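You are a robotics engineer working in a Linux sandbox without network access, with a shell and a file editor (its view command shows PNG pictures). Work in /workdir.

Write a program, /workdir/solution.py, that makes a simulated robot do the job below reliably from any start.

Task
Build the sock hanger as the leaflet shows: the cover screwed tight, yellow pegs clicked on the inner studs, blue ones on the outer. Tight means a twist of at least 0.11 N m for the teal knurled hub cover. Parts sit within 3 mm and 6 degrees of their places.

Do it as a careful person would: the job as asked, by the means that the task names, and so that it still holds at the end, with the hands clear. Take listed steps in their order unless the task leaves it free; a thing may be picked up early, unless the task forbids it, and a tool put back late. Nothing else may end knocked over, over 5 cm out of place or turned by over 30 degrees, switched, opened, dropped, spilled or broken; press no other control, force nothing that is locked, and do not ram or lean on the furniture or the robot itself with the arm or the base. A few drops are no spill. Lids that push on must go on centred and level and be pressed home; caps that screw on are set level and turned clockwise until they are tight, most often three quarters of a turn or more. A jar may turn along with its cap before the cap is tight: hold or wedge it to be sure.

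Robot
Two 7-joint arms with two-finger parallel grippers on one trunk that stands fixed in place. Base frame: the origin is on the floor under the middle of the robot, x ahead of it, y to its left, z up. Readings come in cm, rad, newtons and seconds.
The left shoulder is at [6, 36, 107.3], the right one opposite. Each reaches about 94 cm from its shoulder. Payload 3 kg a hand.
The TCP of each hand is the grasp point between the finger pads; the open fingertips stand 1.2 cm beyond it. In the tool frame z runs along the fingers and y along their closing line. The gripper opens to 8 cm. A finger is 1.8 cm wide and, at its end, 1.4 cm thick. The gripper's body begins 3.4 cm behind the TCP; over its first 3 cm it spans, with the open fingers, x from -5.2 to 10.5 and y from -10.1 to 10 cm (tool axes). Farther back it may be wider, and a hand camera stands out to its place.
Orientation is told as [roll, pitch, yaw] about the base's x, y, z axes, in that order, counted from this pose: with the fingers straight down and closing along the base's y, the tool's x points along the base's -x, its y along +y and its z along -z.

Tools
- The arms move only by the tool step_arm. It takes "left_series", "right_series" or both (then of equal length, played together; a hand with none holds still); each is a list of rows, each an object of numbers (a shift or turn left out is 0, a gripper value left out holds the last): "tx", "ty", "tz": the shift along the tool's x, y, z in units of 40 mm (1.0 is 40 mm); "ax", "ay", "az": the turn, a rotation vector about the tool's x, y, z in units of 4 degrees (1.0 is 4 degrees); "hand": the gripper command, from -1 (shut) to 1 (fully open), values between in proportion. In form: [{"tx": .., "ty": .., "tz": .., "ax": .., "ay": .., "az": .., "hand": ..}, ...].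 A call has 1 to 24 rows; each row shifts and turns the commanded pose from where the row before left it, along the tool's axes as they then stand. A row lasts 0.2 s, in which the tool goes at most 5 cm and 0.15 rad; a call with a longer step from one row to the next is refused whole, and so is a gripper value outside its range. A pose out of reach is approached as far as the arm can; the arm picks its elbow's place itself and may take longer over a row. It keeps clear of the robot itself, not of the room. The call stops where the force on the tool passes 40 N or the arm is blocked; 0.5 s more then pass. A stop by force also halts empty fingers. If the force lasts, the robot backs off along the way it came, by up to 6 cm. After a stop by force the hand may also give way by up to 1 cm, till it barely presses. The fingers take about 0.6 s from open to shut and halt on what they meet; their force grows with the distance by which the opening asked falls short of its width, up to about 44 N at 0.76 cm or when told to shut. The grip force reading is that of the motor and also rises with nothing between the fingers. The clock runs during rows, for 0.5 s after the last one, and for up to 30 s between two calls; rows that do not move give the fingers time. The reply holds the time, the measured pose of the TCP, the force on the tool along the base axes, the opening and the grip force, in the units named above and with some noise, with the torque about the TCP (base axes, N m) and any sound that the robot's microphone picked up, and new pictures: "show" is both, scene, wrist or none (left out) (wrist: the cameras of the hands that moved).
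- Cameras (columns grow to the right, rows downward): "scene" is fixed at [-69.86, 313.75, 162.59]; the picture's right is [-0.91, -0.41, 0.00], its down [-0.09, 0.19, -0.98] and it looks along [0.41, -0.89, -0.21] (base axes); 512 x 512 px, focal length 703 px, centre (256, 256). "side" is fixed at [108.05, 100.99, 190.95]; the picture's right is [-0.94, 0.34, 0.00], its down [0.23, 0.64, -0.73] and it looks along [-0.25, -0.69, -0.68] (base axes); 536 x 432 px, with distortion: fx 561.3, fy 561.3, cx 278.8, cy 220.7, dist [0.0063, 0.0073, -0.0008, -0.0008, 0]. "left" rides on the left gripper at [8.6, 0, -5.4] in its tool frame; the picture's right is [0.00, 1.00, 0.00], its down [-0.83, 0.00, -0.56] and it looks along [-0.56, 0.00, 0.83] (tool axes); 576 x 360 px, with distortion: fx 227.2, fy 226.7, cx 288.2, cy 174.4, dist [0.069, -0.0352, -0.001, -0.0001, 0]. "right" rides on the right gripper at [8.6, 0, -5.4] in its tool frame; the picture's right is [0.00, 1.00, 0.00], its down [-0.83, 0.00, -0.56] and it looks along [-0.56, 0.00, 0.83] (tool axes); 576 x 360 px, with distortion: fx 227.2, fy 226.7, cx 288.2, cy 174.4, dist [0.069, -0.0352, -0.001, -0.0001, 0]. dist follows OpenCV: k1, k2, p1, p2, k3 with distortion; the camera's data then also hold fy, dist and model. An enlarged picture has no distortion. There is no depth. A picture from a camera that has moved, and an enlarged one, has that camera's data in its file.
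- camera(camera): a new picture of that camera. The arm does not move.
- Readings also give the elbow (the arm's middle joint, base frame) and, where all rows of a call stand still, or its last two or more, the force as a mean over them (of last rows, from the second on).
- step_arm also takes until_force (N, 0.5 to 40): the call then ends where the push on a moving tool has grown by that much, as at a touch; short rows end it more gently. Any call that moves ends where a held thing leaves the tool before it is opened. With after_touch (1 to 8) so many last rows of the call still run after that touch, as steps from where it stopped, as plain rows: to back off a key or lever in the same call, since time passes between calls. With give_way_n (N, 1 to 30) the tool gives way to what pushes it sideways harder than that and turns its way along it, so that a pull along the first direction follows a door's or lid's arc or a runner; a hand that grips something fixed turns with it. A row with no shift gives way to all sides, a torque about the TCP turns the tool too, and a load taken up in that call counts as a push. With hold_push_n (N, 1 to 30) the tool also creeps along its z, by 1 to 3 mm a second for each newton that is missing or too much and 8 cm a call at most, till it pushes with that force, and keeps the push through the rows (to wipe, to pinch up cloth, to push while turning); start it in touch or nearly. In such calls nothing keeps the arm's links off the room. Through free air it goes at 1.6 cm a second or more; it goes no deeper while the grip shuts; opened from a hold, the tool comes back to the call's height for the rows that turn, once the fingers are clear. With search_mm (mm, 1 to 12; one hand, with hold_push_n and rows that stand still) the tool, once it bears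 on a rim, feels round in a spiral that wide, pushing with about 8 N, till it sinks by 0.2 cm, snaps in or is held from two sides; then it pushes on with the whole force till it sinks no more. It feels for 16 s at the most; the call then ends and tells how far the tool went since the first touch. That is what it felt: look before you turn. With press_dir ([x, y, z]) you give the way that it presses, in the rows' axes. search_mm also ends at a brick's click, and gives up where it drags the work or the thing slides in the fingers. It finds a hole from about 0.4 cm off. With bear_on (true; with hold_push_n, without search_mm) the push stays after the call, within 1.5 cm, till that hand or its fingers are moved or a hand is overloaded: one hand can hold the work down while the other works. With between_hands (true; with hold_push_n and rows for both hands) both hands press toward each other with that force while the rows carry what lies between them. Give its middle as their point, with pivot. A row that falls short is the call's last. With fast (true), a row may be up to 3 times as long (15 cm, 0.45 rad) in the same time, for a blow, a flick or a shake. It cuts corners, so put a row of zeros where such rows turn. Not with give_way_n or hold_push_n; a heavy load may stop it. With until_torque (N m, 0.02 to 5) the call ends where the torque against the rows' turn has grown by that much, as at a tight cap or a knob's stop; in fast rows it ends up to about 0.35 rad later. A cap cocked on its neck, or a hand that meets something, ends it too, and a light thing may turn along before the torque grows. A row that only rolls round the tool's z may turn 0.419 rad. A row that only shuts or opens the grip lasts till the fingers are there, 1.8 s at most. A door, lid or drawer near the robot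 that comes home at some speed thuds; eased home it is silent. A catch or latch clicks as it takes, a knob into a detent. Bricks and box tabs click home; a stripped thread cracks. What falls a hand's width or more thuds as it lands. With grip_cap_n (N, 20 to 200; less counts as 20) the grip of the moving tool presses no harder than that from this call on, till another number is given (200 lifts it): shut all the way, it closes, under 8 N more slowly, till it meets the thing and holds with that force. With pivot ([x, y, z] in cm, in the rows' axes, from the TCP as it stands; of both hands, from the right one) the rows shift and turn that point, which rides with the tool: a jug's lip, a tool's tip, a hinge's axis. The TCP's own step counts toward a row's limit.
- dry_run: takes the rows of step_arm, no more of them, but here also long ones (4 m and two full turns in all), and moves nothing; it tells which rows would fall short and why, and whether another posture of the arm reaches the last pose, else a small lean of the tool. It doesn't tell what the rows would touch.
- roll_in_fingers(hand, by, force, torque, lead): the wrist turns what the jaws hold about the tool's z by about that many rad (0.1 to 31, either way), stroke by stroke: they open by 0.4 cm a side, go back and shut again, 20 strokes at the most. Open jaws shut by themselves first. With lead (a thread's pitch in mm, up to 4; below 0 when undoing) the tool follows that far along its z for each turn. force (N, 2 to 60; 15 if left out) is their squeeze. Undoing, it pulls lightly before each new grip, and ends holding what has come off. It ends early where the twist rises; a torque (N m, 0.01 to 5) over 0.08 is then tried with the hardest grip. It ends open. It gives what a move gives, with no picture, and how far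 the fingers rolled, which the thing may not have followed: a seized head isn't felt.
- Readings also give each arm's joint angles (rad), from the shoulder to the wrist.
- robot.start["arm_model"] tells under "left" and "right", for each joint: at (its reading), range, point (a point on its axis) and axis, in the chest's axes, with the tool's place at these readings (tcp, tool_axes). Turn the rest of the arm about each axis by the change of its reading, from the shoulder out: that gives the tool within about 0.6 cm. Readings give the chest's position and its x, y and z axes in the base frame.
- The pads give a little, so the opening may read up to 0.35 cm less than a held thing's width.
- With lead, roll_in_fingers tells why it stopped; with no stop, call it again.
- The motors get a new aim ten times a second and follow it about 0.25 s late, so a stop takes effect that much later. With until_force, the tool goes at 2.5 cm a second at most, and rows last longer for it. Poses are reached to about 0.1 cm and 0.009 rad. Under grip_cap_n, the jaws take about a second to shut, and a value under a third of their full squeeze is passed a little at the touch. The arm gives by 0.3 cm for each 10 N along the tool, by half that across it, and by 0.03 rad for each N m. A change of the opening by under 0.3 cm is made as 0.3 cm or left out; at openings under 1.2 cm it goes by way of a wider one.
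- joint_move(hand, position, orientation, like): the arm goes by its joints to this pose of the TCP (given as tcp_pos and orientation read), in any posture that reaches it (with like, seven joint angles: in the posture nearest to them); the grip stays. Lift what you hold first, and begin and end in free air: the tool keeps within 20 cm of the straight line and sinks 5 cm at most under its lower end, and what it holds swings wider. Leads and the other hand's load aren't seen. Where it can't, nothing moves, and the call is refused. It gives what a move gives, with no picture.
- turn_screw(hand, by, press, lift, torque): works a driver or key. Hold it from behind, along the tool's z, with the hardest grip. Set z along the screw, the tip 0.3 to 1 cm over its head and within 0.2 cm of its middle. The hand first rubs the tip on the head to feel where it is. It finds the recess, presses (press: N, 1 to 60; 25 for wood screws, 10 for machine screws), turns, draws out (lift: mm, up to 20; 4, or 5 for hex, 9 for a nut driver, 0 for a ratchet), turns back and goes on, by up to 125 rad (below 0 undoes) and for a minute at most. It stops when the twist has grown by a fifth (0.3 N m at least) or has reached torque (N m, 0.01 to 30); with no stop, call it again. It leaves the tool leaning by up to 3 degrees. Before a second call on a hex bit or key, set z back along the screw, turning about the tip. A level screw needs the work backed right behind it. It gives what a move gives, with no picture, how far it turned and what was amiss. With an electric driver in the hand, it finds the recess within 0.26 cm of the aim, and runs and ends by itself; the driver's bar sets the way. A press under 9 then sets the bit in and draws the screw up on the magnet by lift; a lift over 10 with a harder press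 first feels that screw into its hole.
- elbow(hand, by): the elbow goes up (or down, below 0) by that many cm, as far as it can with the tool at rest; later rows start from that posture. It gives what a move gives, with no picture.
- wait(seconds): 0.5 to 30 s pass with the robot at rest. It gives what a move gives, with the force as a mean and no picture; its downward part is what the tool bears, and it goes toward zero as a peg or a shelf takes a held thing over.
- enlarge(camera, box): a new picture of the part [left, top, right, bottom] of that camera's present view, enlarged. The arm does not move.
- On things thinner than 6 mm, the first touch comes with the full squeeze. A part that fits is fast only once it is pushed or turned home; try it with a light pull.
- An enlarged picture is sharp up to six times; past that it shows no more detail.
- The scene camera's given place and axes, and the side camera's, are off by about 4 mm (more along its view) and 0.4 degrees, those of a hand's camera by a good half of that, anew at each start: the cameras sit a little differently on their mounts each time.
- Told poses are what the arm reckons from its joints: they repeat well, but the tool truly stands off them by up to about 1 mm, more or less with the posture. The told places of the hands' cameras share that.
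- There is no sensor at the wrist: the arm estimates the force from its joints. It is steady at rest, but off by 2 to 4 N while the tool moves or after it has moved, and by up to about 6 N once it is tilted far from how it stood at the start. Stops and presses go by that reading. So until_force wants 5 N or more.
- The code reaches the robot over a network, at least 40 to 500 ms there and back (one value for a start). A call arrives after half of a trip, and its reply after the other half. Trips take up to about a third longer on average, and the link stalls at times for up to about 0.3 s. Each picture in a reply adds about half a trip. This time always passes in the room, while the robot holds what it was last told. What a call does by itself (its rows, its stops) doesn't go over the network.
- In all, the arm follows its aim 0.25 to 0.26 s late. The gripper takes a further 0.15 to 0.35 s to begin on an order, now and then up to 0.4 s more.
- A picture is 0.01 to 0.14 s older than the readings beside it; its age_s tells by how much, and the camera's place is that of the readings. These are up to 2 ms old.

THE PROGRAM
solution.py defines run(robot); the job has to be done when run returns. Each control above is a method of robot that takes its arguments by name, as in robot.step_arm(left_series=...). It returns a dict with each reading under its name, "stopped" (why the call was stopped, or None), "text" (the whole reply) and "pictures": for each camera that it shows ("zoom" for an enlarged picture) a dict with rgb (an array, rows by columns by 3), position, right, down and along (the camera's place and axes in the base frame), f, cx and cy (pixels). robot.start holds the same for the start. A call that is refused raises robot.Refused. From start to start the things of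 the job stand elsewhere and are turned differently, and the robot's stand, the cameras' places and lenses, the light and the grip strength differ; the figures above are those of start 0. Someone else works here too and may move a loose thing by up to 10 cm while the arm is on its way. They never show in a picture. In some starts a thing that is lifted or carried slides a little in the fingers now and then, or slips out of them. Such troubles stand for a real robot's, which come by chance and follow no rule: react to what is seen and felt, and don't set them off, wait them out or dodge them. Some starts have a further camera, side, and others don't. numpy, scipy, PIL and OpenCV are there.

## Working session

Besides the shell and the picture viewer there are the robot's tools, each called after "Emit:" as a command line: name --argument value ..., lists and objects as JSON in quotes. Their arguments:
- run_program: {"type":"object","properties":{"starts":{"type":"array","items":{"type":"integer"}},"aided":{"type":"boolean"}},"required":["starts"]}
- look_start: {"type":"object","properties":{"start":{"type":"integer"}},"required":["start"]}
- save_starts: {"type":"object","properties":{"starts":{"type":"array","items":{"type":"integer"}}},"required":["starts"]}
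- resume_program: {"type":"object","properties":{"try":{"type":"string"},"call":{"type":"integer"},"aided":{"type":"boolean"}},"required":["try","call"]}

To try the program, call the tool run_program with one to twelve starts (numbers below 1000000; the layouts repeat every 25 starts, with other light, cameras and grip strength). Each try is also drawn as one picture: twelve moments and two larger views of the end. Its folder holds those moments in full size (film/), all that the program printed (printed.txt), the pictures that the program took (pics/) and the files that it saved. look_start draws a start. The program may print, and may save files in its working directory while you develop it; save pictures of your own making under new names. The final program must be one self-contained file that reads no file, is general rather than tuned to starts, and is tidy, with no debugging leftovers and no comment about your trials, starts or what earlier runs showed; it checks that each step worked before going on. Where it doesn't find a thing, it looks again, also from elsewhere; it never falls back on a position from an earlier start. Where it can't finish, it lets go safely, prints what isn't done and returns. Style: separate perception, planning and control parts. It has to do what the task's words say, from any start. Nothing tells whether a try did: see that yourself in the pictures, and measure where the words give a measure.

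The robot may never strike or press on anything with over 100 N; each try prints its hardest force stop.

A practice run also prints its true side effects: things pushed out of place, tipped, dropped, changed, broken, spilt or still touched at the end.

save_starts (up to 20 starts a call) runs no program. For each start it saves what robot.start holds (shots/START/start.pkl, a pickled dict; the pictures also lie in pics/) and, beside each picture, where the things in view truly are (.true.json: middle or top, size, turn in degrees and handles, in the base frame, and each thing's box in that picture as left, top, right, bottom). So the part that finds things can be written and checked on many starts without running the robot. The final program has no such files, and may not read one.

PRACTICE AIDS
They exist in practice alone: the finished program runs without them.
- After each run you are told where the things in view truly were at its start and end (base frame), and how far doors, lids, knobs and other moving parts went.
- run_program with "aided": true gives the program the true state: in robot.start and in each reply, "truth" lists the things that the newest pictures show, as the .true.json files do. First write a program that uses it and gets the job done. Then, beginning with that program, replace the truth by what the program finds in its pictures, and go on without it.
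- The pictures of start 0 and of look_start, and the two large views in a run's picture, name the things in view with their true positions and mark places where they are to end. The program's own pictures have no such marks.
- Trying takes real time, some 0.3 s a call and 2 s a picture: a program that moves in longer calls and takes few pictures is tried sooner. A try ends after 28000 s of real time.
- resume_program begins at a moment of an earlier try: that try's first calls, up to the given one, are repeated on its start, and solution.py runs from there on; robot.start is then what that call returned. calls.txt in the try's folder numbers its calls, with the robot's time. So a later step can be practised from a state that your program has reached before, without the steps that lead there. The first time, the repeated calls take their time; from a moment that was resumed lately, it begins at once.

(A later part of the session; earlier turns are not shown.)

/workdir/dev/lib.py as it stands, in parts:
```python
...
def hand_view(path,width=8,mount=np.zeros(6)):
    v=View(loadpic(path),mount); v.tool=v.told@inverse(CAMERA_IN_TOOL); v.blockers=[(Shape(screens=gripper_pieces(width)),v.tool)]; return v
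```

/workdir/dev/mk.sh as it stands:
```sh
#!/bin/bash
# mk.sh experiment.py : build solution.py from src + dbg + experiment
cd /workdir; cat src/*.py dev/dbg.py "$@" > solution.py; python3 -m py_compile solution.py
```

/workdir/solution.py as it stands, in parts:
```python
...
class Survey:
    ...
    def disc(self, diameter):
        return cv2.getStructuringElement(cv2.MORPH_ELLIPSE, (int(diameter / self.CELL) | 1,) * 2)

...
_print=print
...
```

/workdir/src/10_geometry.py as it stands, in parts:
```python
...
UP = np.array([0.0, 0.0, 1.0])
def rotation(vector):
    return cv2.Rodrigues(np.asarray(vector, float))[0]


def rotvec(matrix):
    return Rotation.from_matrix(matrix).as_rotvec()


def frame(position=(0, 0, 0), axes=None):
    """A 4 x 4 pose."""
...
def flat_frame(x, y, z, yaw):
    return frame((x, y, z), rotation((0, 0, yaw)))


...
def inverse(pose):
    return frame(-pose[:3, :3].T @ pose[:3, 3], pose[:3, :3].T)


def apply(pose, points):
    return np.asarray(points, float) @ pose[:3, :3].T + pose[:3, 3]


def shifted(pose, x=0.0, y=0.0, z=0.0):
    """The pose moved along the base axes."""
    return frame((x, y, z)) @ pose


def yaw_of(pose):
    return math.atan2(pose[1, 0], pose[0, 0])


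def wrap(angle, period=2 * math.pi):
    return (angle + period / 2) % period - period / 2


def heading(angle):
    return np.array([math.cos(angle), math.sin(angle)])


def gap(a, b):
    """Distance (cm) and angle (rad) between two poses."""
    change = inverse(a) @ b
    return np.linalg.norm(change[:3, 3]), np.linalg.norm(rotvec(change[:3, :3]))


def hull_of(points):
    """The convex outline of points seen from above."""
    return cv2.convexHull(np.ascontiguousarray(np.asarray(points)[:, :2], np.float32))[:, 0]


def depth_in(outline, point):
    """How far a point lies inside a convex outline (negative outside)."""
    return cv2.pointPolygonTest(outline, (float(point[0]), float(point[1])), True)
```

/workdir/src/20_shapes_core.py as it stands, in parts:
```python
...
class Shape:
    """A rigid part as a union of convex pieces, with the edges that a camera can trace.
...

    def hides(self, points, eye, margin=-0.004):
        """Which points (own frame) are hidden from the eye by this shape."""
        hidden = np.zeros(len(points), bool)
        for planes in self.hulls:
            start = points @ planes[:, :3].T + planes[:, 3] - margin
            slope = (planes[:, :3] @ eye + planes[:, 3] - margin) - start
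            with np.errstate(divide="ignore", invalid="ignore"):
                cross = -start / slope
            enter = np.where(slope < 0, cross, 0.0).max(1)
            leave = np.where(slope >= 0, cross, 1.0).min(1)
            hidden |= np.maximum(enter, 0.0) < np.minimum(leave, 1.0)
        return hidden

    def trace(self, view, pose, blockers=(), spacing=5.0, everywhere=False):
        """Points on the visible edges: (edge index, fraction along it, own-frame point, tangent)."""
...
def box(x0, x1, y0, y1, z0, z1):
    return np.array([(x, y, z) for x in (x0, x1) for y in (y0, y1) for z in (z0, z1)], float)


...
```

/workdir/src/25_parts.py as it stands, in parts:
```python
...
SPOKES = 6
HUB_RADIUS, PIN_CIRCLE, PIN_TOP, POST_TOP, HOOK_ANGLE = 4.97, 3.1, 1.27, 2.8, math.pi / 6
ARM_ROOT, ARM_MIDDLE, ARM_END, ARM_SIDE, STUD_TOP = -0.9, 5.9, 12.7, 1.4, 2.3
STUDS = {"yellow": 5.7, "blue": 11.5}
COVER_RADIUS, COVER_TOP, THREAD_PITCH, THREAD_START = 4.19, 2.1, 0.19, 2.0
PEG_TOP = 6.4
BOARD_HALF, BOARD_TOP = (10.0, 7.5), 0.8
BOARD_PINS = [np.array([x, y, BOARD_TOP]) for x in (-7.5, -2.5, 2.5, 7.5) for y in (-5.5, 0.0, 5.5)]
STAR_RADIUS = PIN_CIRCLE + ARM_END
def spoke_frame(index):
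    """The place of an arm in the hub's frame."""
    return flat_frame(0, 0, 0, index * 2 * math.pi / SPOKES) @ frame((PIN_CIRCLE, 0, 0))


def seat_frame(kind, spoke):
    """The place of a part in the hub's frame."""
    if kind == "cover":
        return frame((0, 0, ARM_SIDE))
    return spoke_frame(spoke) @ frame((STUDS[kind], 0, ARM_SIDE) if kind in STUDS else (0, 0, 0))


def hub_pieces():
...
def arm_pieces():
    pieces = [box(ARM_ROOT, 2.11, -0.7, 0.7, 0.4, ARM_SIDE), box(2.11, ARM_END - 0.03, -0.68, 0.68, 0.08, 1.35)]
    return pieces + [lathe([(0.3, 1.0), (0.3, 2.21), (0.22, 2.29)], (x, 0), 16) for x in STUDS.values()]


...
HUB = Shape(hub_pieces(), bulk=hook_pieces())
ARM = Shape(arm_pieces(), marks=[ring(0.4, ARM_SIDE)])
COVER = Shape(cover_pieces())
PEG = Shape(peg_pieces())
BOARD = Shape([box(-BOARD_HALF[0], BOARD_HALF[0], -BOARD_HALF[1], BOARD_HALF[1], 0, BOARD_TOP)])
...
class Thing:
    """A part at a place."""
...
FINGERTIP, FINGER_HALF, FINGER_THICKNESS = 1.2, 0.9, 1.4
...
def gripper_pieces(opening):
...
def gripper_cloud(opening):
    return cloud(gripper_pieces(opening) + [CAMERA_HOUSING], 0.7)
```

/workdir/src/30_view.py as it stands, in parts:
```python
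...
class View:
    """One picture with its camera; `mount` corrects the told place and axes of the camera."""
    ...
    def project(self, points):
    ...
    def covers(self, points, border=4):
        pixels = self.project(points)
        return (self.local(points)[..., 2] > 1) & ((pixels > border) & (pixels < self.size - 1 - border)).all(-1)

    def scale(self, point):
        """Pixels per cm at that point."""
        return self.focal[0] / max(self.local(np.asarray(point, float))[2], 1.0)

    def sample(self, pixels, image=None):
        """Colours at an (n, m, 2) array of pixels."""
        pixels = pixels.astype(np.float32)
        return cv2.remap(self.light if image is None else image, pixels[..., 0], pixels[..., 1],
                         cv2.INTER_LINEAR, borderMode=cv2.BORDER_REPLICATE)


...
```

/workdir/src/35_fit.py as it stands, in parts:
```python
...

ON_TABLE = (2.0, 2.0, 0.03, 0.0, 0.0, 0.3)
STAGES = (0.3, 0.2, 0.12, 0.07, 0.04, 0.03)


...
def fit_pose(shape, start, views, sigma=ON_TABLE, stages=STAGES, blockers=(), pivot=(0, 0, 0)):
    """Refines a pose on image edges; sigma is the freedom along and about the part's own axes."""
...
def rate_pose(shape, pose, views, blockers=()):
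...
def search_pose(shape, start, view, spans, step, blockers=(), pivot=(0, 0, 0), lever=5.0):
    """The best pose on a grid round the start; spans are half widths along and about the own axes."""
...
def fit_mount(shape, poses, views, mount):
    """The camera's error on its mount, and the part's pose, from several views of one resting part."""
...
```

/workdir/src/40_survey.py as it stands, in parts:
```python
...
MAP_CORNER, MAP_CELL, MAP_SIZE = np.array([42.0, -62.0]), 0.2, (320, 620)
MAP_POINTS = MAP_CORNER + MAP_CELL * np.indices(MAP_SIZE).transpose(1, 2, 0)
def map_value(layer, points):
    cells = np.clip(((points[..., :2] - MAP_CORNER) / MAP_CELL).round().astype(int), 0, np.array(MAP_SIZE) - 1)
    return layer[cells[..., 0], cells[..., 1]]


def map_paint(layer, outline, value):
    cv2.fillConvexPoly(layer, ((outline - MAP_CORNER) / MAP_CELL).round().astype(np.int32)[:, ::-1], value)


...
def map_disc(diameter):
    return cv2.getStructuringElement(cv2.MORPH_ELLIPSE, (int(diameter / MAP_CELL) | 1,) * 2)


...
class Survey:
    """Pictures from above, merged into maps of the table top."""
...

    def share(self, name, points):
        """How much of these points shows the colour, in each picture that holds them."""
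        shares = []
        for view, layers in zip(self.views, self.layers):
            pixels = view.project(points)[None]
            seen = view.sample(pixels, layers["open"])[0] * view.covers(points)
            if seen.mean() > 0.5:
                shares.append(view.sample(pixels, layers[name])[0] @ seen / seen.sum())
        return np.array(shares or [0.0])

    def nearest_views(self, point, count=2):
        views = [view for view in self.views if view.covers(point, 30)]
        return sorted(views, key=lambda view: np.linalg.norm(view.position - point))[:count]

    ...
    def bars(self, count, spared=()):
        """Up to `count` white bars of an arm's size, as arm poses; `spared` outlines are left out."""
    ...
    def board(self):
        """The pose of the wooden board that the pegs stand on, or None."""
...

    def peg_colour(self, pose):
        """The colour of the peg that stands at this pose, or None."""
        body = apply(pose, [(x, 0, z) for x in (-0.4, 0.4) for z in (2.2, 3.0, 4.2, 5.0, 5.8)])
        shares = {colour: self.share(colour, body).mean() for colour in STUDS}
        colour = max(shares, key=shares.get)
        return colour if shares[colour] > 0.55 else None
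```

```bash
cd /workdir; sed -i 's/BOARD_HALF, BOARD_TOP = (10.0, 7.5), 0.8/BOARD_HALF, BOARD_TOP = (9.97, 7.97), 0.8/' src/25_parts.py
python3 - <<'E'
s=open('src/40_survey.py').read()
i=s.index('    def share(self'); j=s.index('    def nearest_views')
s=s[:i]+'''    def share(self, name, bodies):
        """For each row of points the share that shows the colour, over all pictures that hold it."""
        shown, seen = 0.0, 1e-6
        for view, layers in zip(self.views, self.layers):
            pixels = view.project(bodies)
            weight = view.sample(pixels, layers["open"]) * view.covers(bodies)
            shown, seen = shown + (view.sample(pixels, layers[name]) * weight).sum(1), seen + weight.sum(1)
        return shown / seen

'''+s[j:]
i=s.index('    def peg_colour')
s=s[:i]+'''    def standing_peg(self, pose):
        """The peg that stands near this pose, or None."""
        shifts = np.array(list(itertools.product(np.arange(-0.6, 0.7, 0.2), np.arange(-0.6, 0.7, 0.2), [0.0])))
        body = np.array([(x, y, z) for x in (-0.45, 0.45) for y in (-0.3, 0.3) for z in (2.4, 3.0, 4.2, 5.0, 5.8)])
        shares = {colour: self.share(colour, apply(pose, shifts[:, None] + body)) for colour in STUDS}
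        colour = max(shares, key=lambda name: shares[name].max())
        return Thing(colour, pose) if shares[colour].max() > 0.68 else None


'''
open('src/40_survey.py','w').write(s)
E
cat > src/42_bench.py <<'E'
class Bench:
    """What is known to be on the table, and which places of the hanger are filled."""

    def __init__(self):
        self.table = self.top = self.backdrop = self.hub = self.board = None
        self.loose = []
        self.filled = set()

    def seat(self, kind, spoke=0):
        return self.hub.pose @ seat_frame(kind, spoke)

    def vacant(self, kind):
        return [k for k in range(1 if kind == "cover" else SPOKES) if (kind, k) not in self.filled]

    def supply(self, kind):
        return [thing for thing in self.loose if thing.kind == kind]

    def fitted(self):
        return [Thing(kind, self.seat(kind, spoke)) for kind, spoke in sorted(self.filled)]

    def others(self):
        """Everything but the hanger."""
        return self.loose + [self.board] * (self.board is not None)

    def things(self, without=None):
        return [thing for thing in [self.hub] + self.fitted() + self.others() if thing is not without]

    def blockers(self, target):
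        """The things that may hide a part of the target."""
        return [(thing.shape, thing.pose) for thing in self.things(target) if thing.kind != "board"
                and 0.6 < np.linalg.norm(thing.middle - target.middle) < 16]

    def read(self, survey, held=None):
        """Takes over what a survey shows; tells whether it holds the hub."""
        discs = sorted(survey.discs(), key=lambda disc: -disc[1] - (disc[2] is not None))
        if not discs or (discs[0][2] is None and (self.hub is None or discs[0][1] < 4.5)):
            return False
        self.read_hub(survey, *discs[0])
        self.top, self.backdrop = survey.top, survey.backdrop
        wanted = {kind: len(self.vacant(kind)) - (kind == held) for kind in ("arm", "cover", *STUDS)}
        self.loose = []
        for centre, _, _ in discs[1:1 + wanted["cover"]]:
            pose = flat_frame(*centre, self.table, 0)
            self.loose.append(Thing("cover", fit_pose(COVER, pose, survey.nearest_views(pose[:3, 3]), ROUND).pose))
        spared = [thing.outline for thing in self.fitted() if thing.kind == "arm"]
        self.loose += [Thing("arm", pose) for pose in survey.bars(wanted["arm"], spared)]
        pose = survey.board()
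        self.board = None if pose is None else Thing("board", pose)
        if self.board:
            self.loose += filter(None, (survey.standing_peg(pose @ frame(pin)) for pin in BOARD_PINS))
        return True

    def read_hub(self, survey, centre, radius, hook):
        yaw = yaw_of(self.hub.pose) if hook is None else hook - HOOK_ANGLE
        self.hub = Thing("hub", flat_frame(*centre, survey.table, yaw))
        freedom = (1, 1, 1.0 if self.table is None else 0, 0, 0, 0.05)
        self.hub.pose = fit_pose(HUB, self.hub.pose, survey.nearest_views(self.hub.middle, 4), freedom,
                                 (0.6, 0.45) + STAGES, self.blockers(self.hub)).pose
        self.table = survey.table = self.hub.pose[2, 3]


E
cat > src/45_plan.py <<'E'
# ============================================================================
# Planning
# ============================================================================

FINGERS_DOWN = np.diag([-1.0, 1.0, -1.0])
CAMERA_IN_TOOL = frame((8.6, 0, -5.4), np.array([[0, 1, 0], [-0.8267, 0, -0.5626], [-0.5626, 0, 0.8267]]).T)
ALL_ROUND = np.radians(np.arange(0, 360, 15))
ARM_HOLD, KNOB_HOLD, PEG_HOLD = 3.3, 2.0, 4.7


def tool_pose(position, yaw, lean=0.0):
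    """Fingers down, the camera on the side opposite to `yaw`; a lean lifts the camera's side."""
    return frame(position, rotation((0, 0, yaw)) @ rotation((0, lean, 0)) @ FINGERS_DOWN)


def tool_angles(pose):
    """The yaw and the lean of a tool pose."""
    yaw = math.atan2(-pose[0, 1], pose[1, 1])
    return yaw, math.atan2(-heading(yaw) @ pose[:2, 2], -pose[2, 2])


def vantage(point, yaw, lean, distance):
    """The tool pose from which the camera looks straight at a point."""
    camera = tool_pose((0, 0, 0), yaw, lean) @ CAMERA_IN_TOOL
    return tool_pose(point - apply(camera, (0, 0, distance)), yaw, lean)


class Reach:
    """Where one arm can put its tool."""

    def __init__(self, shoulder):
        self.shoulder = shoulder
        self.sign = math.copysign(1.0, shoulder[1])

    def middle_yaw(self, position):
        """The tool's yaw at which the last joint stands in the middle of its range."""
        return math.atan2(position[1] - self.shoulder[1], position[0] - self.shoulder[0]) - 0.785 * self.sign

    def wrist_turn(self, pose):
        return wrap(tool_angles(pose)[0] - self.middle_yaw(pose[:3, 3]))

    def slack(self, pose):
        """How many cm are left before the arm is stretched."""
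        flange = pose[:3, 3] - 20.7 * pose[:3, 2] - self.shoulder
        along = flange @ pose[:3, 2]
        return 71.9 - math.hypot(math.sqrt(max(flange @ flange - along ** 2, 0.0)) - 8.8, along)

    def strain(self, pose):
        """A cost that grows toward the arm's limits and is infinite beyond them."""
        slack, turn = self.slack(pose), abs(self.wrist_turn(pose))
        if slack < 0.9 or turn > 2.72:
            return math.inf
        return 0.4 * max(3.5 - slack, 0) + 2 * max(turn - 2.4, 0)

    def drawn_in(self, pose):
        """The pose, moved toward the shoulder as far as it takes to reach it."""
        toward = self.shoulder[:2] - pose[:2, 3]
        while self.slack(pose) < 1.5:
            pose = shifted(pose, *(0.5 * toward / np.linalg.norm(toward)))
        return pose

    def path(self, start, goal, step):
        """Poses from start to goal, turning the wrist the way that its range allows."""
        (yaw0, lean0), (yaw1, lean1) = tool_angles(start), tool_angles(goal)
        turn = self.wrist_turn(goal) - self.wrist_turn(start) + self.middle_yaw(goal[:3, 3]) - self.middle_yaw(start[:3, 3])
        rolls = [rotvec(tool_pose(p[:3, 3], *tool_angles(p))[:3, :3].T @ p[:3, :3]) for p in (start, goal)]
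        shift = goal[:3, 3] - start[:3, 3]
        angle = math.hypot(turn, lean1 - lean0) + np.linalg.norm(rolls[1] - rolls[0])
        count = max(1, math.ceil(np.linalg.norm(shift) / step), math.ceil(angle / min(0.14, 0.06 * step)))
        return [tool_pose(start[:3, 3] + t * shift, yaw0 + t * turn, lean0 + t * (lean1 - lean0))
                @ frame(axes=rotation(rolls[0] + t * (rolls[1] - rolls[0])))
                for t in np.arange(1, count + 1) / count]


class Terrain:
    """The heights of the table and of some things on it, each widened by a margin."""

    def __init__(self, bench, things, margin):
        heights = np.zeros(MAP_SIZE, np.float32)
        pieces = [apply(thing.pose, piece) for thing in things for piece in thing.shape.pieces]
        for piece in sorted(pieces, key=lambda points: points[:, 2].max()):
            map_paint(heights, hull_of(piece), float(piece[:, 2].max() - bench.table))
        self.table = bench.table
        self.heights = cv2.dilate(np.maximum(heights, bench.backdrop), map_disc(2 * margin + 0.1))

    def clearance(self, points):
        return float((points[:, 2] - self.table - map_value(self.heights, points)).min())

    def bare(self, points):
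        return not map_value(self.heights, points).any()

    def elbow_room(self):
        """A map of the distance to the nearest thing."""
        return MAP_CELL * cv2.distanceTransform((self.heights == 0).astype(np.uint8), cv2.DIST_L2, 5)


class Grip:
    """A way to hold a part: the tool's pose in the part's frame, the jaws' opening before and their width on it."""

    def __init__(self, pose, opening, width, cost=0.0):
        self.pose, self.opening, self.width, self.cost = pose, opening, width, cost


def tip_height(lean):
    """How far the TCP stands above the lowest corner of the fingertips."""
    return FINGERTIP * math.cos(lean) + FINGER_HALF * abs(math.sin(lean))


def side_grip(along=ARM_HOLD, yaw=0.0, lean=0.0, cost=0.0):
    return Grip(tool_pose((along, 0, 0.35 + tip_height(lean)), yaw, lean), 2.4, 1.33, cost)


def stud_grip(yaw, lean):
    corner = np.append(0.45 * heading(yaw) + (STUDS["yellow"], 0), ARM_SIDE + 0.12)
    position = corner - apply(tool_pose((0, 0, 0), yaw, lean), (-FINGER_HALF, 0, FINGERTIP))
    return Grip(tool_pose(position, yaw, lean), 2.2, 0.5, 3 + 6 * lean)


def knob_grip(yaw, lean=0.0):
    return Grip(tool_pose((0, 0, KNOB_HOLD + 0.5 * abs(lean)), yaw, lean), 4.6, 3.08, 8 * abs(lean))


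PEG_GRIPS = [Grip(tool_pose((0, 0, PEG_HOLD), yaw, lean), 2.7, 1.65, 8 * abs(lean))
             for yaw in (math.pi / 2, -math.pi / 2) for lean in np.arange(-0.25, 0.51, 0.05)]
PEG_GRIPS += [Grip(tool_pose((0, 0, PEG_HOLD), yaw), 2.3, 1.14, 2.0) for yaw in (0, math.pi)]
CARRY_GRIPS = {
    "hub": [Grip(tool_pose((0, 0, 1.75 + tip_height(lean)), yaw, lean), 3.0, 0.72, 8 * lean)
            for yaw in ALL_ROUND for lean in (0.0, 0.1, 0.2, 0.3, 0.4)],
    "arm": [side_grip(along, yaw, lean, abs(along - ARM_MIDDLE) / 4 + 5 * lean)
            for along in (ARM_MIDDLE, 3.3, 8.6, 1.0, 11.0) for yaw in (0, math.pi) for lean in (0.0, 0.2, 0.4)]
    + [stud_grip(yaw, lean) for yaw in ALL_ROUND for lean in np.arange(0.1, 0.75, 0.07)],
    "cover": [knob_grip(yaw, lean) for yaw in ALL_ROUND for lean in (0.0, 0.15, 0.3, 0.45)],
    "yellow": PEG_GRIPS,
    "blue": PEG_GRIPS,
}
FIT_GRIPS = {"arm": [side_grip()], "cover": [knob_grip(yaw) for yaw in ALL_ROUND], "yellow": PEG_GRIPS, "blue": PEG_GRIPS}
# The knob of the screwed-on cover, held so that the gripper's body lies between two spokes and
# the camera rides above the pegs.
HANGER_GRIPS = [Grip(tool_pose((0, 0, ARM_SIDE + 2.2), k * math.pi / 3, 0.13), 4.6, 3.08) for k in range(SPOKES)]


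class Transfer:
    """A plan: this hand takes that thing by this grip and brings it to the goal."""

    def __init__(self, cost, hand, thing, grip, goal, spoke):
        self.cost, self.hand, self.thing, self.grip, self.goal, self.spoke = cost, hand, thing, grip, goal, spoke


def plan_transfer(hands, thing, grips, goals, at_start, at_goal):
    """The cheapest way to bring a thing to one of the goals, given as (pose, cost, spoke); None if there is none."""
    options = []
    for hand, grip in itertools.product(hands, grips):
        start = thing.pose @ grip.pose
        cost = grip.cost + hand.reach.strain(start)
        if cost == math.inf or start[2, 2] > -0.6:
            continue
        turn = hand.reach.wrist_turn(start)
        cost += 0.1 * abs(turn - hand.reach.wrist_turn(hand.pose))
        for goal, extra, spoke in goals:
            end = goal @ grip.pose
            total = cost + extra + hand.reach.strain(end) + 0.15 * abs(hand.reach.wrist_turn(end) - turn)
            if total < math.inf:
                options.append(Transfer(total, hand, thing, grip, goal, spoke))
    for option in sorted(options, key=lambda option: option.cost):
        points = apply(option.grip.pose, gripper_cloud(option.grip.opening))
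        if at_start.clearance(apply(thing.pose, points)) > 0.1 and at_goal.clearance(apply(option.goal, points)) > 0.1:
            return option
    return None


def cheapest(plans):
    return min(filter(None, plans), key=lambda plan: plan.cost, default=None)


def distance_to(thing, point):
    return -depth_in(thing.outline, point)


def footprint(things):
    return np.vstack([apply(thing.pose, thing.shape.cloud) for thing in things])


def plan_fitting(bench, hand, thing):
    """How to bring a loose part to a vacant place of the hanger, or None."""
    goals = []
    around = Terrain(bench, [other for other in bench.others() if other is not thing], 0.6)
    for spoke in bench.vacant(thing.kind):
        seat = bench.seat(thing.kind, spoke)
        if thing.kind == "cover":
            goals += [(seat @ flat_frame(0, 0, 0, yaw), 0.0, spoke) for yaw in ALL_ROUND[::3]]
        elif thing.kind == "arm" and around.bare(apply(seat, ARM.cloud)):
            goals.append((seat, 0.05 * distance_to(thing, bench.hub.middle), spoke))
        elif thing.kind in STUDS and depth_in(bench.top, seat[:2, 3]) > 1.0:
            goals += [(seat @ flat_frame(0, 0, 0, yaw), 0.0, spoke) for yaw in (0, math.pi)]
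    at_start = Terrain(bench, bench.things(thing), 0.2)
    at_goal = at_start if thing.kind in STUDS else around
    return plan_transfer([hand], thing, FIT_GRIPS[thing.kind], goals, at_start, at_goal)


def free_spots(bench, hand, thing, site):
    """Places, as goals, where a thing lies clear of the hanger's site and the hand can take it for fitting."""
    around = Terrain(bench, bench.things(thing), 1.0)
    grips = FIT_GRIPS[thing.kind]
    yaws = [yaw_of(thing.pose)] + [-math.pi / 2, math.pi / 2, 0.0] * (thing.kind != "cover")
    spots = []
    for x, y, yaw in itertools.product(np.arange(54.0, 84.0, 2.5), np.arange(-46.0, 52.0, 2.5), yaws):
        pose = flat_frame(x, y, bench.table, yaw)
        points = apply(pose, thing.shape.cloud)
        if (np.linalg.norm(points[:, :2] - site[:2, 3], axis=1).min() > STAR_RADIUS + 2.5 and around.bare(points)
                and min(depth_in(bench.top, p) for p in hull_of(points)) > 2):
            way = np.linalg.norm(apply(pose, thing.shape.corners.mean(0)) - thing.corners.mean(0))
            spots.append((pose, 0.1 * way + abs(wrap(yaw - yaws[0])), None))
    spots.sort(key=lambda spot: spot[1])
    usable = (spot for spot in spots if any(
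        hand.reach.strain(spot[0] @ grip.pose) < 0.3
        and around.clearance(apply(spot[0] @ grip.pose, gripper_cloud(grip.opening))) > 0.1 for grip in grips))
    return list(itertools.islice(usable, 25))


def site_cost(bench, left, right, pose, room):
    """How ill a pose of the hub suits the work that is left; `room` maps the distance to what must stay."""
    centre = pose[:3, 3]
    spare, inside = map_value(room, centre) - STAR_RADIUS, depth_in(bench.top, centre)
    if spare < 0.7 or inside < 9:
        return math.inf
    knob = tool_pose(centre + (ARM_SIDE + KNOB_HOLD) * UP, right.middle_yaw(centre))
    cost = 2 * max(2.5 - spare, 0) + 0.5 * max(STAR_RADIUS - 1 - inside, 0) + 3 * right.strain(knob)
    cost += sum(left.strain(pose @ spoke_frame(k) @ FIT_GRIPS["arm"][0].pose) for k in bench.vacant("arm"))
    return cost


def standing_room(bench):
    """The distance to the things that are not to be moved out of the way."""
    return Terrain(bench, [thing for thing in bench.others() if thing.kind == "board"], 0).elbow_room()


def plan_site(bench, left, right):
    """The pose of the hub at which both hands can work on the hanger and it has room to turn, or None."""
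    room = standing_room(bench)
    around = Terrain(bench, bench.others(), 1.0)
    now = bench.hub.pose
    sites = []
    for x, y in itertools.product(np.arange(60.0, 73.0), np.arange(-8.0, 20.0)):
        crowd = sum(np.clip(STAR_RADIUS + 1 - distance_to(thing, (x, y)), 0, 12) * (0.04 if thing.kind == "arm" else 0.2)
                    for thing in bench.loose)
        poses = [flat_frame(x, y, now[2, 3], yaw) for yaw in np.radians(np.arange(0, 60, 5))]
        costs = [site_cost(bench, left, right, pose, room) for pose in poses]
        if min(costs) < math.inf:
            sites.append((min(costs) + crowd + 0.02 * math.dist((x, y), now[:2, 3]), poses[int(np.argmin(costs))]))
    options = []
    for cost, site in sorted(sites, key=lambda site: site[0])[:30]:
        for k in range(SPOKES):
            pose = site @ flat_frame(0, 0, 0, k * math.pi / 3)
            points = apply(pose @ inverse(now), footprint([bench.hub] + bench.fitted()))
            overhang = max(-min(depth_in(bench.top, p) for p in hull_of(points)), 0)
            turn = abs(wrap(yaw_of(pose) - yaw_of(now)))
            options.append((cost + site_cost(bench, left, right, pose, room) + 0.3 * turn + 0.2 * overhang
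                            + 3 * (not around.bare(points)), pose))
    cost, pose = min(options, key=lambda option: option[0], default=(math.inf, None))
    return pose if cost < math.inf else None


def plan_turn(bench, reach, kind):
    """The angle by which to turn the hanger so that many vacant studs of a kind come within easy reach."""
    def easy(seat):
        tools = [seat @ tool_pose((0, 0, PEG_HOLD), yaw) for yaw in (math.pi / 2, -math.pi / 2)]
        return depth_in(bench.top, seat[:2, 3]) > 1.5 and min(map(reach.strain, tools)) < 0.3

    def merit(angle):
        hub = bench.hub.pose @ flat_frame(0, 0, 0, angle)
        counts = {colour: sum(easy(hub @ seat_frame(colour, k)) for k in bench.vacant(colour)) for colour in STUDS}
        return 10 * counts[kind] + sum(counts.values()) - 0.2 * abs(angle)

    return max((angle for angle in np.radians(np.arange(-180, 181, 5)) if abs(angle) > 0.1), key=merit)


def plan_route(reach, start, goal, points, terrain):
    """Waypoints up, across and down that keep the tool's points above the terrain."""
    level = max(pose[2, 3] + 0.9 - terrain.clearance(apply(pose, points)) for pose in [start] + reach.path(start, goal, 1.2))
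    route = [shifted(pose, z=level - pose[2, 3]) for pose in (start, goal) if level > pose[2, 3] + 0.05]
    return route + [goal]


E
python3 - <<'E'
s=open('/workdir/src/20_shapes_core.py').read()
s=s.replace('''    def hides(self, points''','''    @functools.cached_property
    def cloud(self):
        return cloud(self.pieces)

    def hides(self, points''')
open('/workdir/src/20_shapes_core.py','w').write(s)
s=open('/workdir/src/35_fit.py').read()
s=s.replace('''ON_TABLE = (2.0, 2.0, 0.03, 0.0, 0.0, 0.3)
''','''ON_TABLE = (2.0, 2.0, 0.03, 0.0, 0.0, 0.3)
ROUND = (2.0, 2.0, 0.03, 0.0, 0.0, 0.0)
''')
open('/workdir/src/35_fit.py','w').write(s)
E
cat > src/50_control.py <<'E'
# ============================================================================
# Control
# ============================================================================

FULL_OPENING = 8.0


class Mishap(Exception):
    """A step did not go as planned; the table has to be looked over again."""


class Load:
    """A thing in the jaws, with its pose in the tool's frame."""

    def __init__(self, thing, held, grip):
        self.thing, self.held, self.grip = thing, held, grip


class Hand:
    """One arm with its gripper and camera."""

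    def __init__(self, rig, side):
        self.rig, self.side = rig, side
        start = rig.reading
        self.reach = Reach(np.array(start["chest position"]) + start["arm_model"][side]["point"][0])
        self.lens = start["pictures"][side]
        self.mount, self.calibrated = np.zeros(6), False
        self.bias, self.offset, self.skew = np.zeros(3), np.zeros(3), np.eye(3)
        self.load = None

    def read(self, name):
        return self.rig.reading[f"{self.side}_{name}"]

    @property
    def position(self):
        return self.read("tcp_pos") + self.offset + self.bias

    @property
    def pose(self):
        """The tool's pose as read, brought in line with the camera's place in the last picture."""
        turn = Rotation.from_euler("xyz", self.read("orientation")).as_matrix()
        return frame(self.position, self.skew @ turn @ FINGERS_DOWN)

    @property
    def width(self):
        return self.read("grip_width")

    @property
    def push(self):
        """The force with which the tool presses down."""
        return self.read("force")[2]

    @property
    def load_pose(self):
        return self.pose @ self.load.held

    def tool_for(self, pose):
        """The tool's pose that puts the load at this pose."""
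        return pose @ inverse(self.load.held)

    def step(self, rows, **options):
        """Plays rows; tells whether nothing stopped them."""
        return not self.rig.call("step_arm", **{f"{self.side}_series": rows}, **options)["stopped"]

    def move(self, *goals, step=4.5, opening=None, **options):
        """Goes through the poses by `step` cm a row, halting at each; tells whether nothing stopped it."""
        poses = [self.pose]
        for goal in goals:
            poses += self.reach.path(poses[-1], goal, step) + [goal]
        poses.pop()
        for first in range(1, len(poses), 24):
            rows, last = [], poses[first - 1]
            for pose in poses[first:first + 24]:
                change = inverse(last) @ pose
                values = np.concatenate([change[:3, 3] / 4, np.degrees(rotvec(change[:3, :3])) / 4])
                rows.append(dict(zip(("tx", "ty", "tz", "ax", "ay", "az"), map(float, values))))
                if opening is not None:
                    rows[-1]["hand"] = 2 * opening / FULL_OPENING - 1
                last = pose
            if not self.step(rows, **options):
                return False
        return True

    def nudge(self, x=0.0, y=0.0, z=0.0, step=0.5):
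        """Shifts the commanded pose along the base axes, whatever the tool bears on."""
        count = max(1, math.ceil(math.hypot(x, y, z) / step))
        shift = self.pose[:3, :3].T @ (x, y, z) / (4 * count)
        return self.step([dict(zip(("tx", "ty", "tz"), map(float, shift)))] * count + [{}])

    def settle(self, pose):
        """Brings the load to a pose as closely as the arm can."""
        self.move(self.tool_for(pose), step=1.5)
        for _ in range(4):
            error = pose[:3, 3] - self.load_pose[:3, 3]
            if math.hypot(*error[:2]) < 0.055 and abs(error[2]) < 0.08:
                break
            self.nudge(*(0.7 * error))

    def roll(self, angle, step, **options):
        """Turns the tool about its own axis, clockwise as seen from behind it."""
        count = math.ceil(abs(angle) / step)
        return self.step([{"az": math.degrees(angle) / (4 * count)}] * count, **options)

    def open(self, opening):
        self.step([{"hand": 2 * opening / FULL_OPENING - 1}])

    def view_of(self, picture):
        view = View(dict(picture, position=picture["position"] + self.bias), self.mount)
        view.tool = view.told @ inverse(CAMERA_IN_TOOL)
        view.blockers = [(Shape(screens=gripper_pieces(self.width)), view.tool)]
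        self.offset = self.offset + view.tool[:3, 3] - self.position
        self.skew = rotation(rotvec(view.tool[:3, :3] @ self.pose[:3, :3].T @ self.skew))
        return view

    def picture(self):
        return self.view_of(self.rig.call("camera", camera=self.side)["pictures"][self.side])

    def close_up(self, points, border=0.5):
        """An enlarged picture that holds these points."""
        camera = self.pose @ CAMERA_IN_TOOL
        wide = View(dict(self.lens, position=camera[:3, 3], right=camera[:3, 0], down=camera[:3, 1],
                         along=camera[:3, 2]), self.mount)
        pixels = np.clip(wide.project(points), 0, wide.size)
        half = np.ptp(pixels, axis=0) / 2 + border * wide.scale(np.mean(points, axis=0))
        half = wide.size / 2 * np.clip((2 * half / wide.size).max(), 1 / 6, 1)
        middle = np.clip((pixels.min(0) + pixels.max(0)) / 2, half, wide.size - half)
        corners = [int(v) for v in np.concatenate([middle - half, middle + half]).round()]
        return self.view_of(self.rig.call("enlarge", camera=self.side, box=corners)["pictures"]["zoom"])


class Rig:
    """The robot with its latest readings."""

    def __init__(self, robot):
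        self.robot, self.reading = robot, dict(robot.start)
        self.left, self.right = self.hands = Hand(self, "left"), Hand(self, "right")

    def call(self, name, **arguments):
        try:
            reply = getattr(self.robot, name)(**arguments)
        except self.robot.Refused as refusal:
            raise Mishap(f"the robot refused a call: {refusal}") from None
        self.reading.update(reply)
        return reply

    def heard(self, sound):
        return any(line.startswith("heard") and sound in line for line in self.reading["text"].splitlines())


E
cat > src/55_handling.py <<'E'
class Sighting:
    """How a kind of part is looked for close up: how far off it may be, and what counts as seen."""

    def __init__(self, spans, sigma, pivot, least):
        self.spans, self.sigma, self.pivot, self.least = spans, sigma, pivot, least

    def fit(self, shape, pose, view, blockers=()):
        start = search_pose(shape, pose, view, self.spans, 0.11, blockers, self.pivot)
        fits = [fit_pose(shape, start, [view], self.sigma, blockers=blockers, pivot=self.pivot)]
        if fits[0].support < 0.8:
            fits.append(fit_pose(shape, pose, [view], self.sigma, blockers=blockers, pivot=self.pivot))
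        return max(fits, key=lambda fit: fit.support)


RESTING = {
    "hub": Sighting((0.9, 0.9, 0, 0, 0, 0.1), (1, 1, 0.25, 0, 0, 0.2), (0, 0, 0), 0.55),
    "arm": Sighting((0.7, 0.7, 0, 0, 0, 0.06), (2, 2, 0.05, 0, 0, 0.3), (ARM_MIDDLE, 0, 0), 0.62),
    "cover": Sighting((0.9, 0.9, 0, 0, 0, 0), ROUND, (0, 0, 0), 0.55),
    "yellow": Sighting((0.7, 0.7, 0, 0, 0, 0.1), (1, 1, 0.05, 0.01, 0.01, 0.2), (0, 0, 0), 0.55),
}
HELD = {
    "arm": Sighting((0.6, 0, 0, 0, 0, 0), (0.5, 0.1, 0.1, 0.002, 0.02, 0.01), (ARM_HOLD, 0, 0.8), 0.65),
    "cover": Sighting((0.3, 0.3, 0, 0, 0, 0), (0.3, 0.3, 0.3, 0.02, 0.02, 0), (0, 0, 1.5), 0.55),
    "yellow": Sighting((0.2, 0.2, 0.2, 0, 0, 0), (0.15, 0.15, 0.15, 0.03, 0.03, 0.03), (0, 0, PEG_HOLD), 0.55),
}
RESTING["blue"], HELD["blue"] = RESTING["yellow"], HELD["yellow"]


class Handler:
    """Looking at things, taking them and putting them down."""

    # Camera places over the table as (x, y to the hand's own side); the later rounds look from elsewhere.
    SURVEY_ROUNDS = (((62, 21), (82, 21)), ((60, 42), (76, 42), (70, 4)), ((54, 14), (72, 30), (80, 10)))
    SURVEY_HEIGHT, HOVER = 108.0, 5.5

    def __init__(self, robot):
        self.rig, self.bench = Rig(robot), Bench()

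    # Getting about

    def travel(self, hand, goal, opening=None):
        """Goes to a pose over whatever stands in the way."""
        points = gripper_cloud(round(max(hand.width, opening or 0) + 0.1, 1))
        if hand.load:
            points = np.vstack([points, apply(hand.load.held, hand.load.thing.shape.cloud)])
        terrain = Terrain(self.bench, self.bench.things(), 1.2)
        route = plan_route(hand.reach, hand.pose, goal, points, terrain)
        if not hand.move(*route, step=3.5 if hand.load else 4.5, opening=opening):
            raise Mishap(f"the {hand.side} hand was stopped on its way")
        if hand.load:
            self.check_grip(hand)

    def rise(self, hand, level):
        if hand.position[2] < level:
            hand.move(shifted(hand.pose, z=level - hand.position[2]), step=3)

    def park(self, hand):
        place = np.array([46.0, 46.0 * hand.reach.sign, self.SURVEY_HEIGHT - 6])
        if np.linalg.norm(hand.position - place) > 3:
            self.rise(hand, place[2] - 8)
            hand.move(tool_pose(place, hand.reach.middle_yaw(place) - 0.6 * hand.reach.sign))

    def make_way(self, hand):
        for other in self.rig.hands:
            if other is not hand:
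                self.park(other)

    # Looking

    def survey_views(self, places):
        views = []
        for hand in self.rig.hands:
            self.rise(hand, self.SURVEY_HEIGHT - 14)
        for hand in self.rig.hands:
            if min(y for _, y in places) < 20:
                self.make_way(hand)
            for x, y in places:
                pose = vantage(np.array([x, y * hand.reach.sign, self.SURVEY_HEIGHT]), math.pi, 0.6, 0)
                hand.move(pose, opening=None if hand.load else FULL_OPENING)
                views.append(hand.picture())
                if hand.load:
                    views[-1].blockers.append((hand.load.thing.shape, views[-1].tool @ hand.load.held))
        return views

    def take_stock(self):
        """Finds the hub and all parts that are still to be fitted, from more places while some are missing."""
        bench, views, found = self.bench, [], False
        held = next((hand.load.thing.kind for hand in self.rig.hands if hand.load), None)
        for places in self.SURVEY_ROUNDS:
            views += self.survey_views(places)
            found = bench.read(Survey(views, bench.table), held)
            if found and all(len(bench.supply(kind)) + (kind == held) >= len(bench.vacant(kind)) for kind in FIT_GRIPS):
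                return
        if not found:
            raise Mishap("the hub is not to be seen")

    def locate(self, thing, view, blockers=()):
        """Corrects the pose of a resting thing from a close picture."""
        sighting = RESTING[thing.kind]
        fit = sighting.fit(thing.shape, thing.pose, view, self.bench.blockers(thing) + list(blockers))
        if fit.support < sighting.least:
            raise Mishap(f"the {thing.kind} part is not where it was")
        thing.pose = fit.pose

    def locate_load(self, hand, view):
        """Corrects the pose of the load in the jaws; returns it as something that hides what lies behind."""
        load, sighting = hand.load, HELD[hand.load.thing.kind]
        fit = sighting.fit(load.thing.shape, view.tool @ load.held, view)
        if fit.support < sighting.least:
            raise Mishap(f"the {load.thing.kind} part has shifted in the jaws")
        load.held = inverse(view.tool) @ fit.pose
        return [(load.thing.shape, fit.pose)]

    def calibrate(self, hand):
        """Finds how the camera sits on its mount, from pictures of the hub from four sides."""
        hub, reach = self.bench.hub, hand.reach
        before, views, poses = hub.pose, [], []
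        self.make_way(hand)
        for turn, lean in ((1.9, 0.0), (0.5, -0.25), (-0.9, 0.0), (-2.1, 0.45)):
            yaw = reach.middle_yaw(hub.middle) + turn * reach.sign
            self.travel(hand, reach.drawn_in(shifted(vantage(hub.pose[:3, 3] + UP, yaw, lean, 16), *heading(yaw))), 5.0)
            views.append(hand.close_up(hub.corners, 0.9))
            self.locate(hub, views[-1])
            poses.append(hub.pose)
        mount, hub.pose = fit_mount(HUB, poses, views, hand.mount)
        if rate_pose(HUB, hub.pose, views, self.bench.blockers(hub)).support < 0.65:
            raise Mishap("the pictures of the hub do not agree")
        if any(other.calibrated for other in self.rig.hands):
            hand.bias = hand.bias + (0, 0, before[2, 3] - hub.pose[2, 3])
            hub.pose[2, 3] = before[2, 3]
        self.bench.relevel(hub.pose[2, 3])
        hand.mount, hand.calibrated = mount, True

    # Taking and putting down

    def check_grip(self, hand):
        if abs(hand.width - hand.load.grip.width) > 0.3:
            raise Mishap(f"the {hand.load.thing.kind} part is not in the jaws")

    def take(self, plan, replan):
        """Looks at the thing close up and grips it; `replan` plans anew if it lies otherwise than thought."""
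        for _ in range(3):
            hand, thing, grip = plan.hand, plan.thing, plan.grip
            self.make_way(hand)
            self.travel(hand, shifted(thing.pose @ grip.pose, z=self.HOVER), grip.opening)
            before = thing.pose
            self.locate(thing, hand.close_up(thing.corners, 0.9))
            distance, angle = gap(before, thing.pose)
            if distance < 0.9 and angle < 0.12 and hand.reach.slack(thing.pose @ grip.pose) > 0.4:
                break
            plan = replan()
            if plan is None:
                raise Mishap(f"the {thing.kind} part cannot be taken where it lies")
        else:
            raise Mishap(f"the {plan.thing.kind} part does not keep its place")
        self.close_on(hand, thing, grip)
        return plan

    def close_on(self, hand, thing, grip):
        target = thing.pose @ grip.pose
        if not hand.move(shifted(target, z=2.5), target, step=1.5, until_force=11):
            raise Mishap(f"the fingers met something over the {thing.kind} part")
        error = target[:3, 3] - hand.position
        if np.linalg.norm(error) > 0.16:
            hand.nudge(*(0.8 * error))
        hand.open(0)
        hand.load = Load(thing, inverse(hand.pose) @ thing.pose, grip)
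        if thing in self.bench.loose:
            self.bench.loose.remove(thing)
        self.check_grip(hand)

    def let_go(self, hand, lift=3.5):
        opening = hand.load.grip.opening
        hand.load = None
        hand.open(opening)
        hand.move(shifted(hand.pose, z=lift), step=2)

    def put_down(self, hand, goal):
        thing = hand.load.thing
        self.travel(hand, hand.tool_for(shifted(goal, z=0.8)))
        hand.move(hand.tool_for(shifted(goal, z=-0.03)), step=0.4, until_force=9)
        thing.pose = goal
        if thing is not self.bench.hub:
            self.bench.loose.append(thing)
        self.let_go(hand)

    def fitter(self, kind):
        return self.rig.left if kind == "arm" else self.rig.right

    def set_aside(self, thing, site):
        """Lays a loose thing where it is out of the way and within easy reach."""
        def replan():
            terrain = Terrain(self.bench, self.bench.things(thing), 0.2)
            spots = free_spots(self.bench, self.fitter(thing.kind), thing, site)
            hands = [hand for hand in self.rig.hands if hand.calibrated] or self.rig.hands
            return plan_transfer(hands, thing, CARRY_GRIPS[thing.kind], spots, terrain, terrain)

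        plan = replan()
        if plan is None:
            return False
        plan = self.take(plan, replan)
        self.put_down(plan.hand, plan.goal)
        return True


E
python3 - <<'E'
s=open('/workdir/src/42_bench.py').read()
s=s.replace('''    def read(self, survey''','''    def relevel(self, table):
        """Takes a better measure of the table's height."""
        for thing in self.others():
            thing.pose = shifted(thing.pose, z=table - self.table)
        self.table = table

    def read(self, survey''')
open('/workdir/src/42_bench.py','w').write(s)
E
cat > src/60_job.py <<'E'
# ============================================================================
# The job
# ============================================================================


class Assembly(Handler):
    """The steps of the leaflet, each checked before the next one begins."""

    PATIENCE = 14
    STROKE, FINAL_STROKE, LIGHT_PUSH, FIRM_PUSH = 5.1, 2.62, 12.0, 28.0

    def __init__(self, robot):
        super().__init__(robot)
        self.sited = self.tight = self.inspected = False

    def next_step(self):
        bench, (left, right) = self.bench, self.rig.hands
        if not self.sited:
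            return self.site_hub
        for hand in (right, left):
            if not hand.calibrated:
                return functools.partial(self.calibrate, hand)
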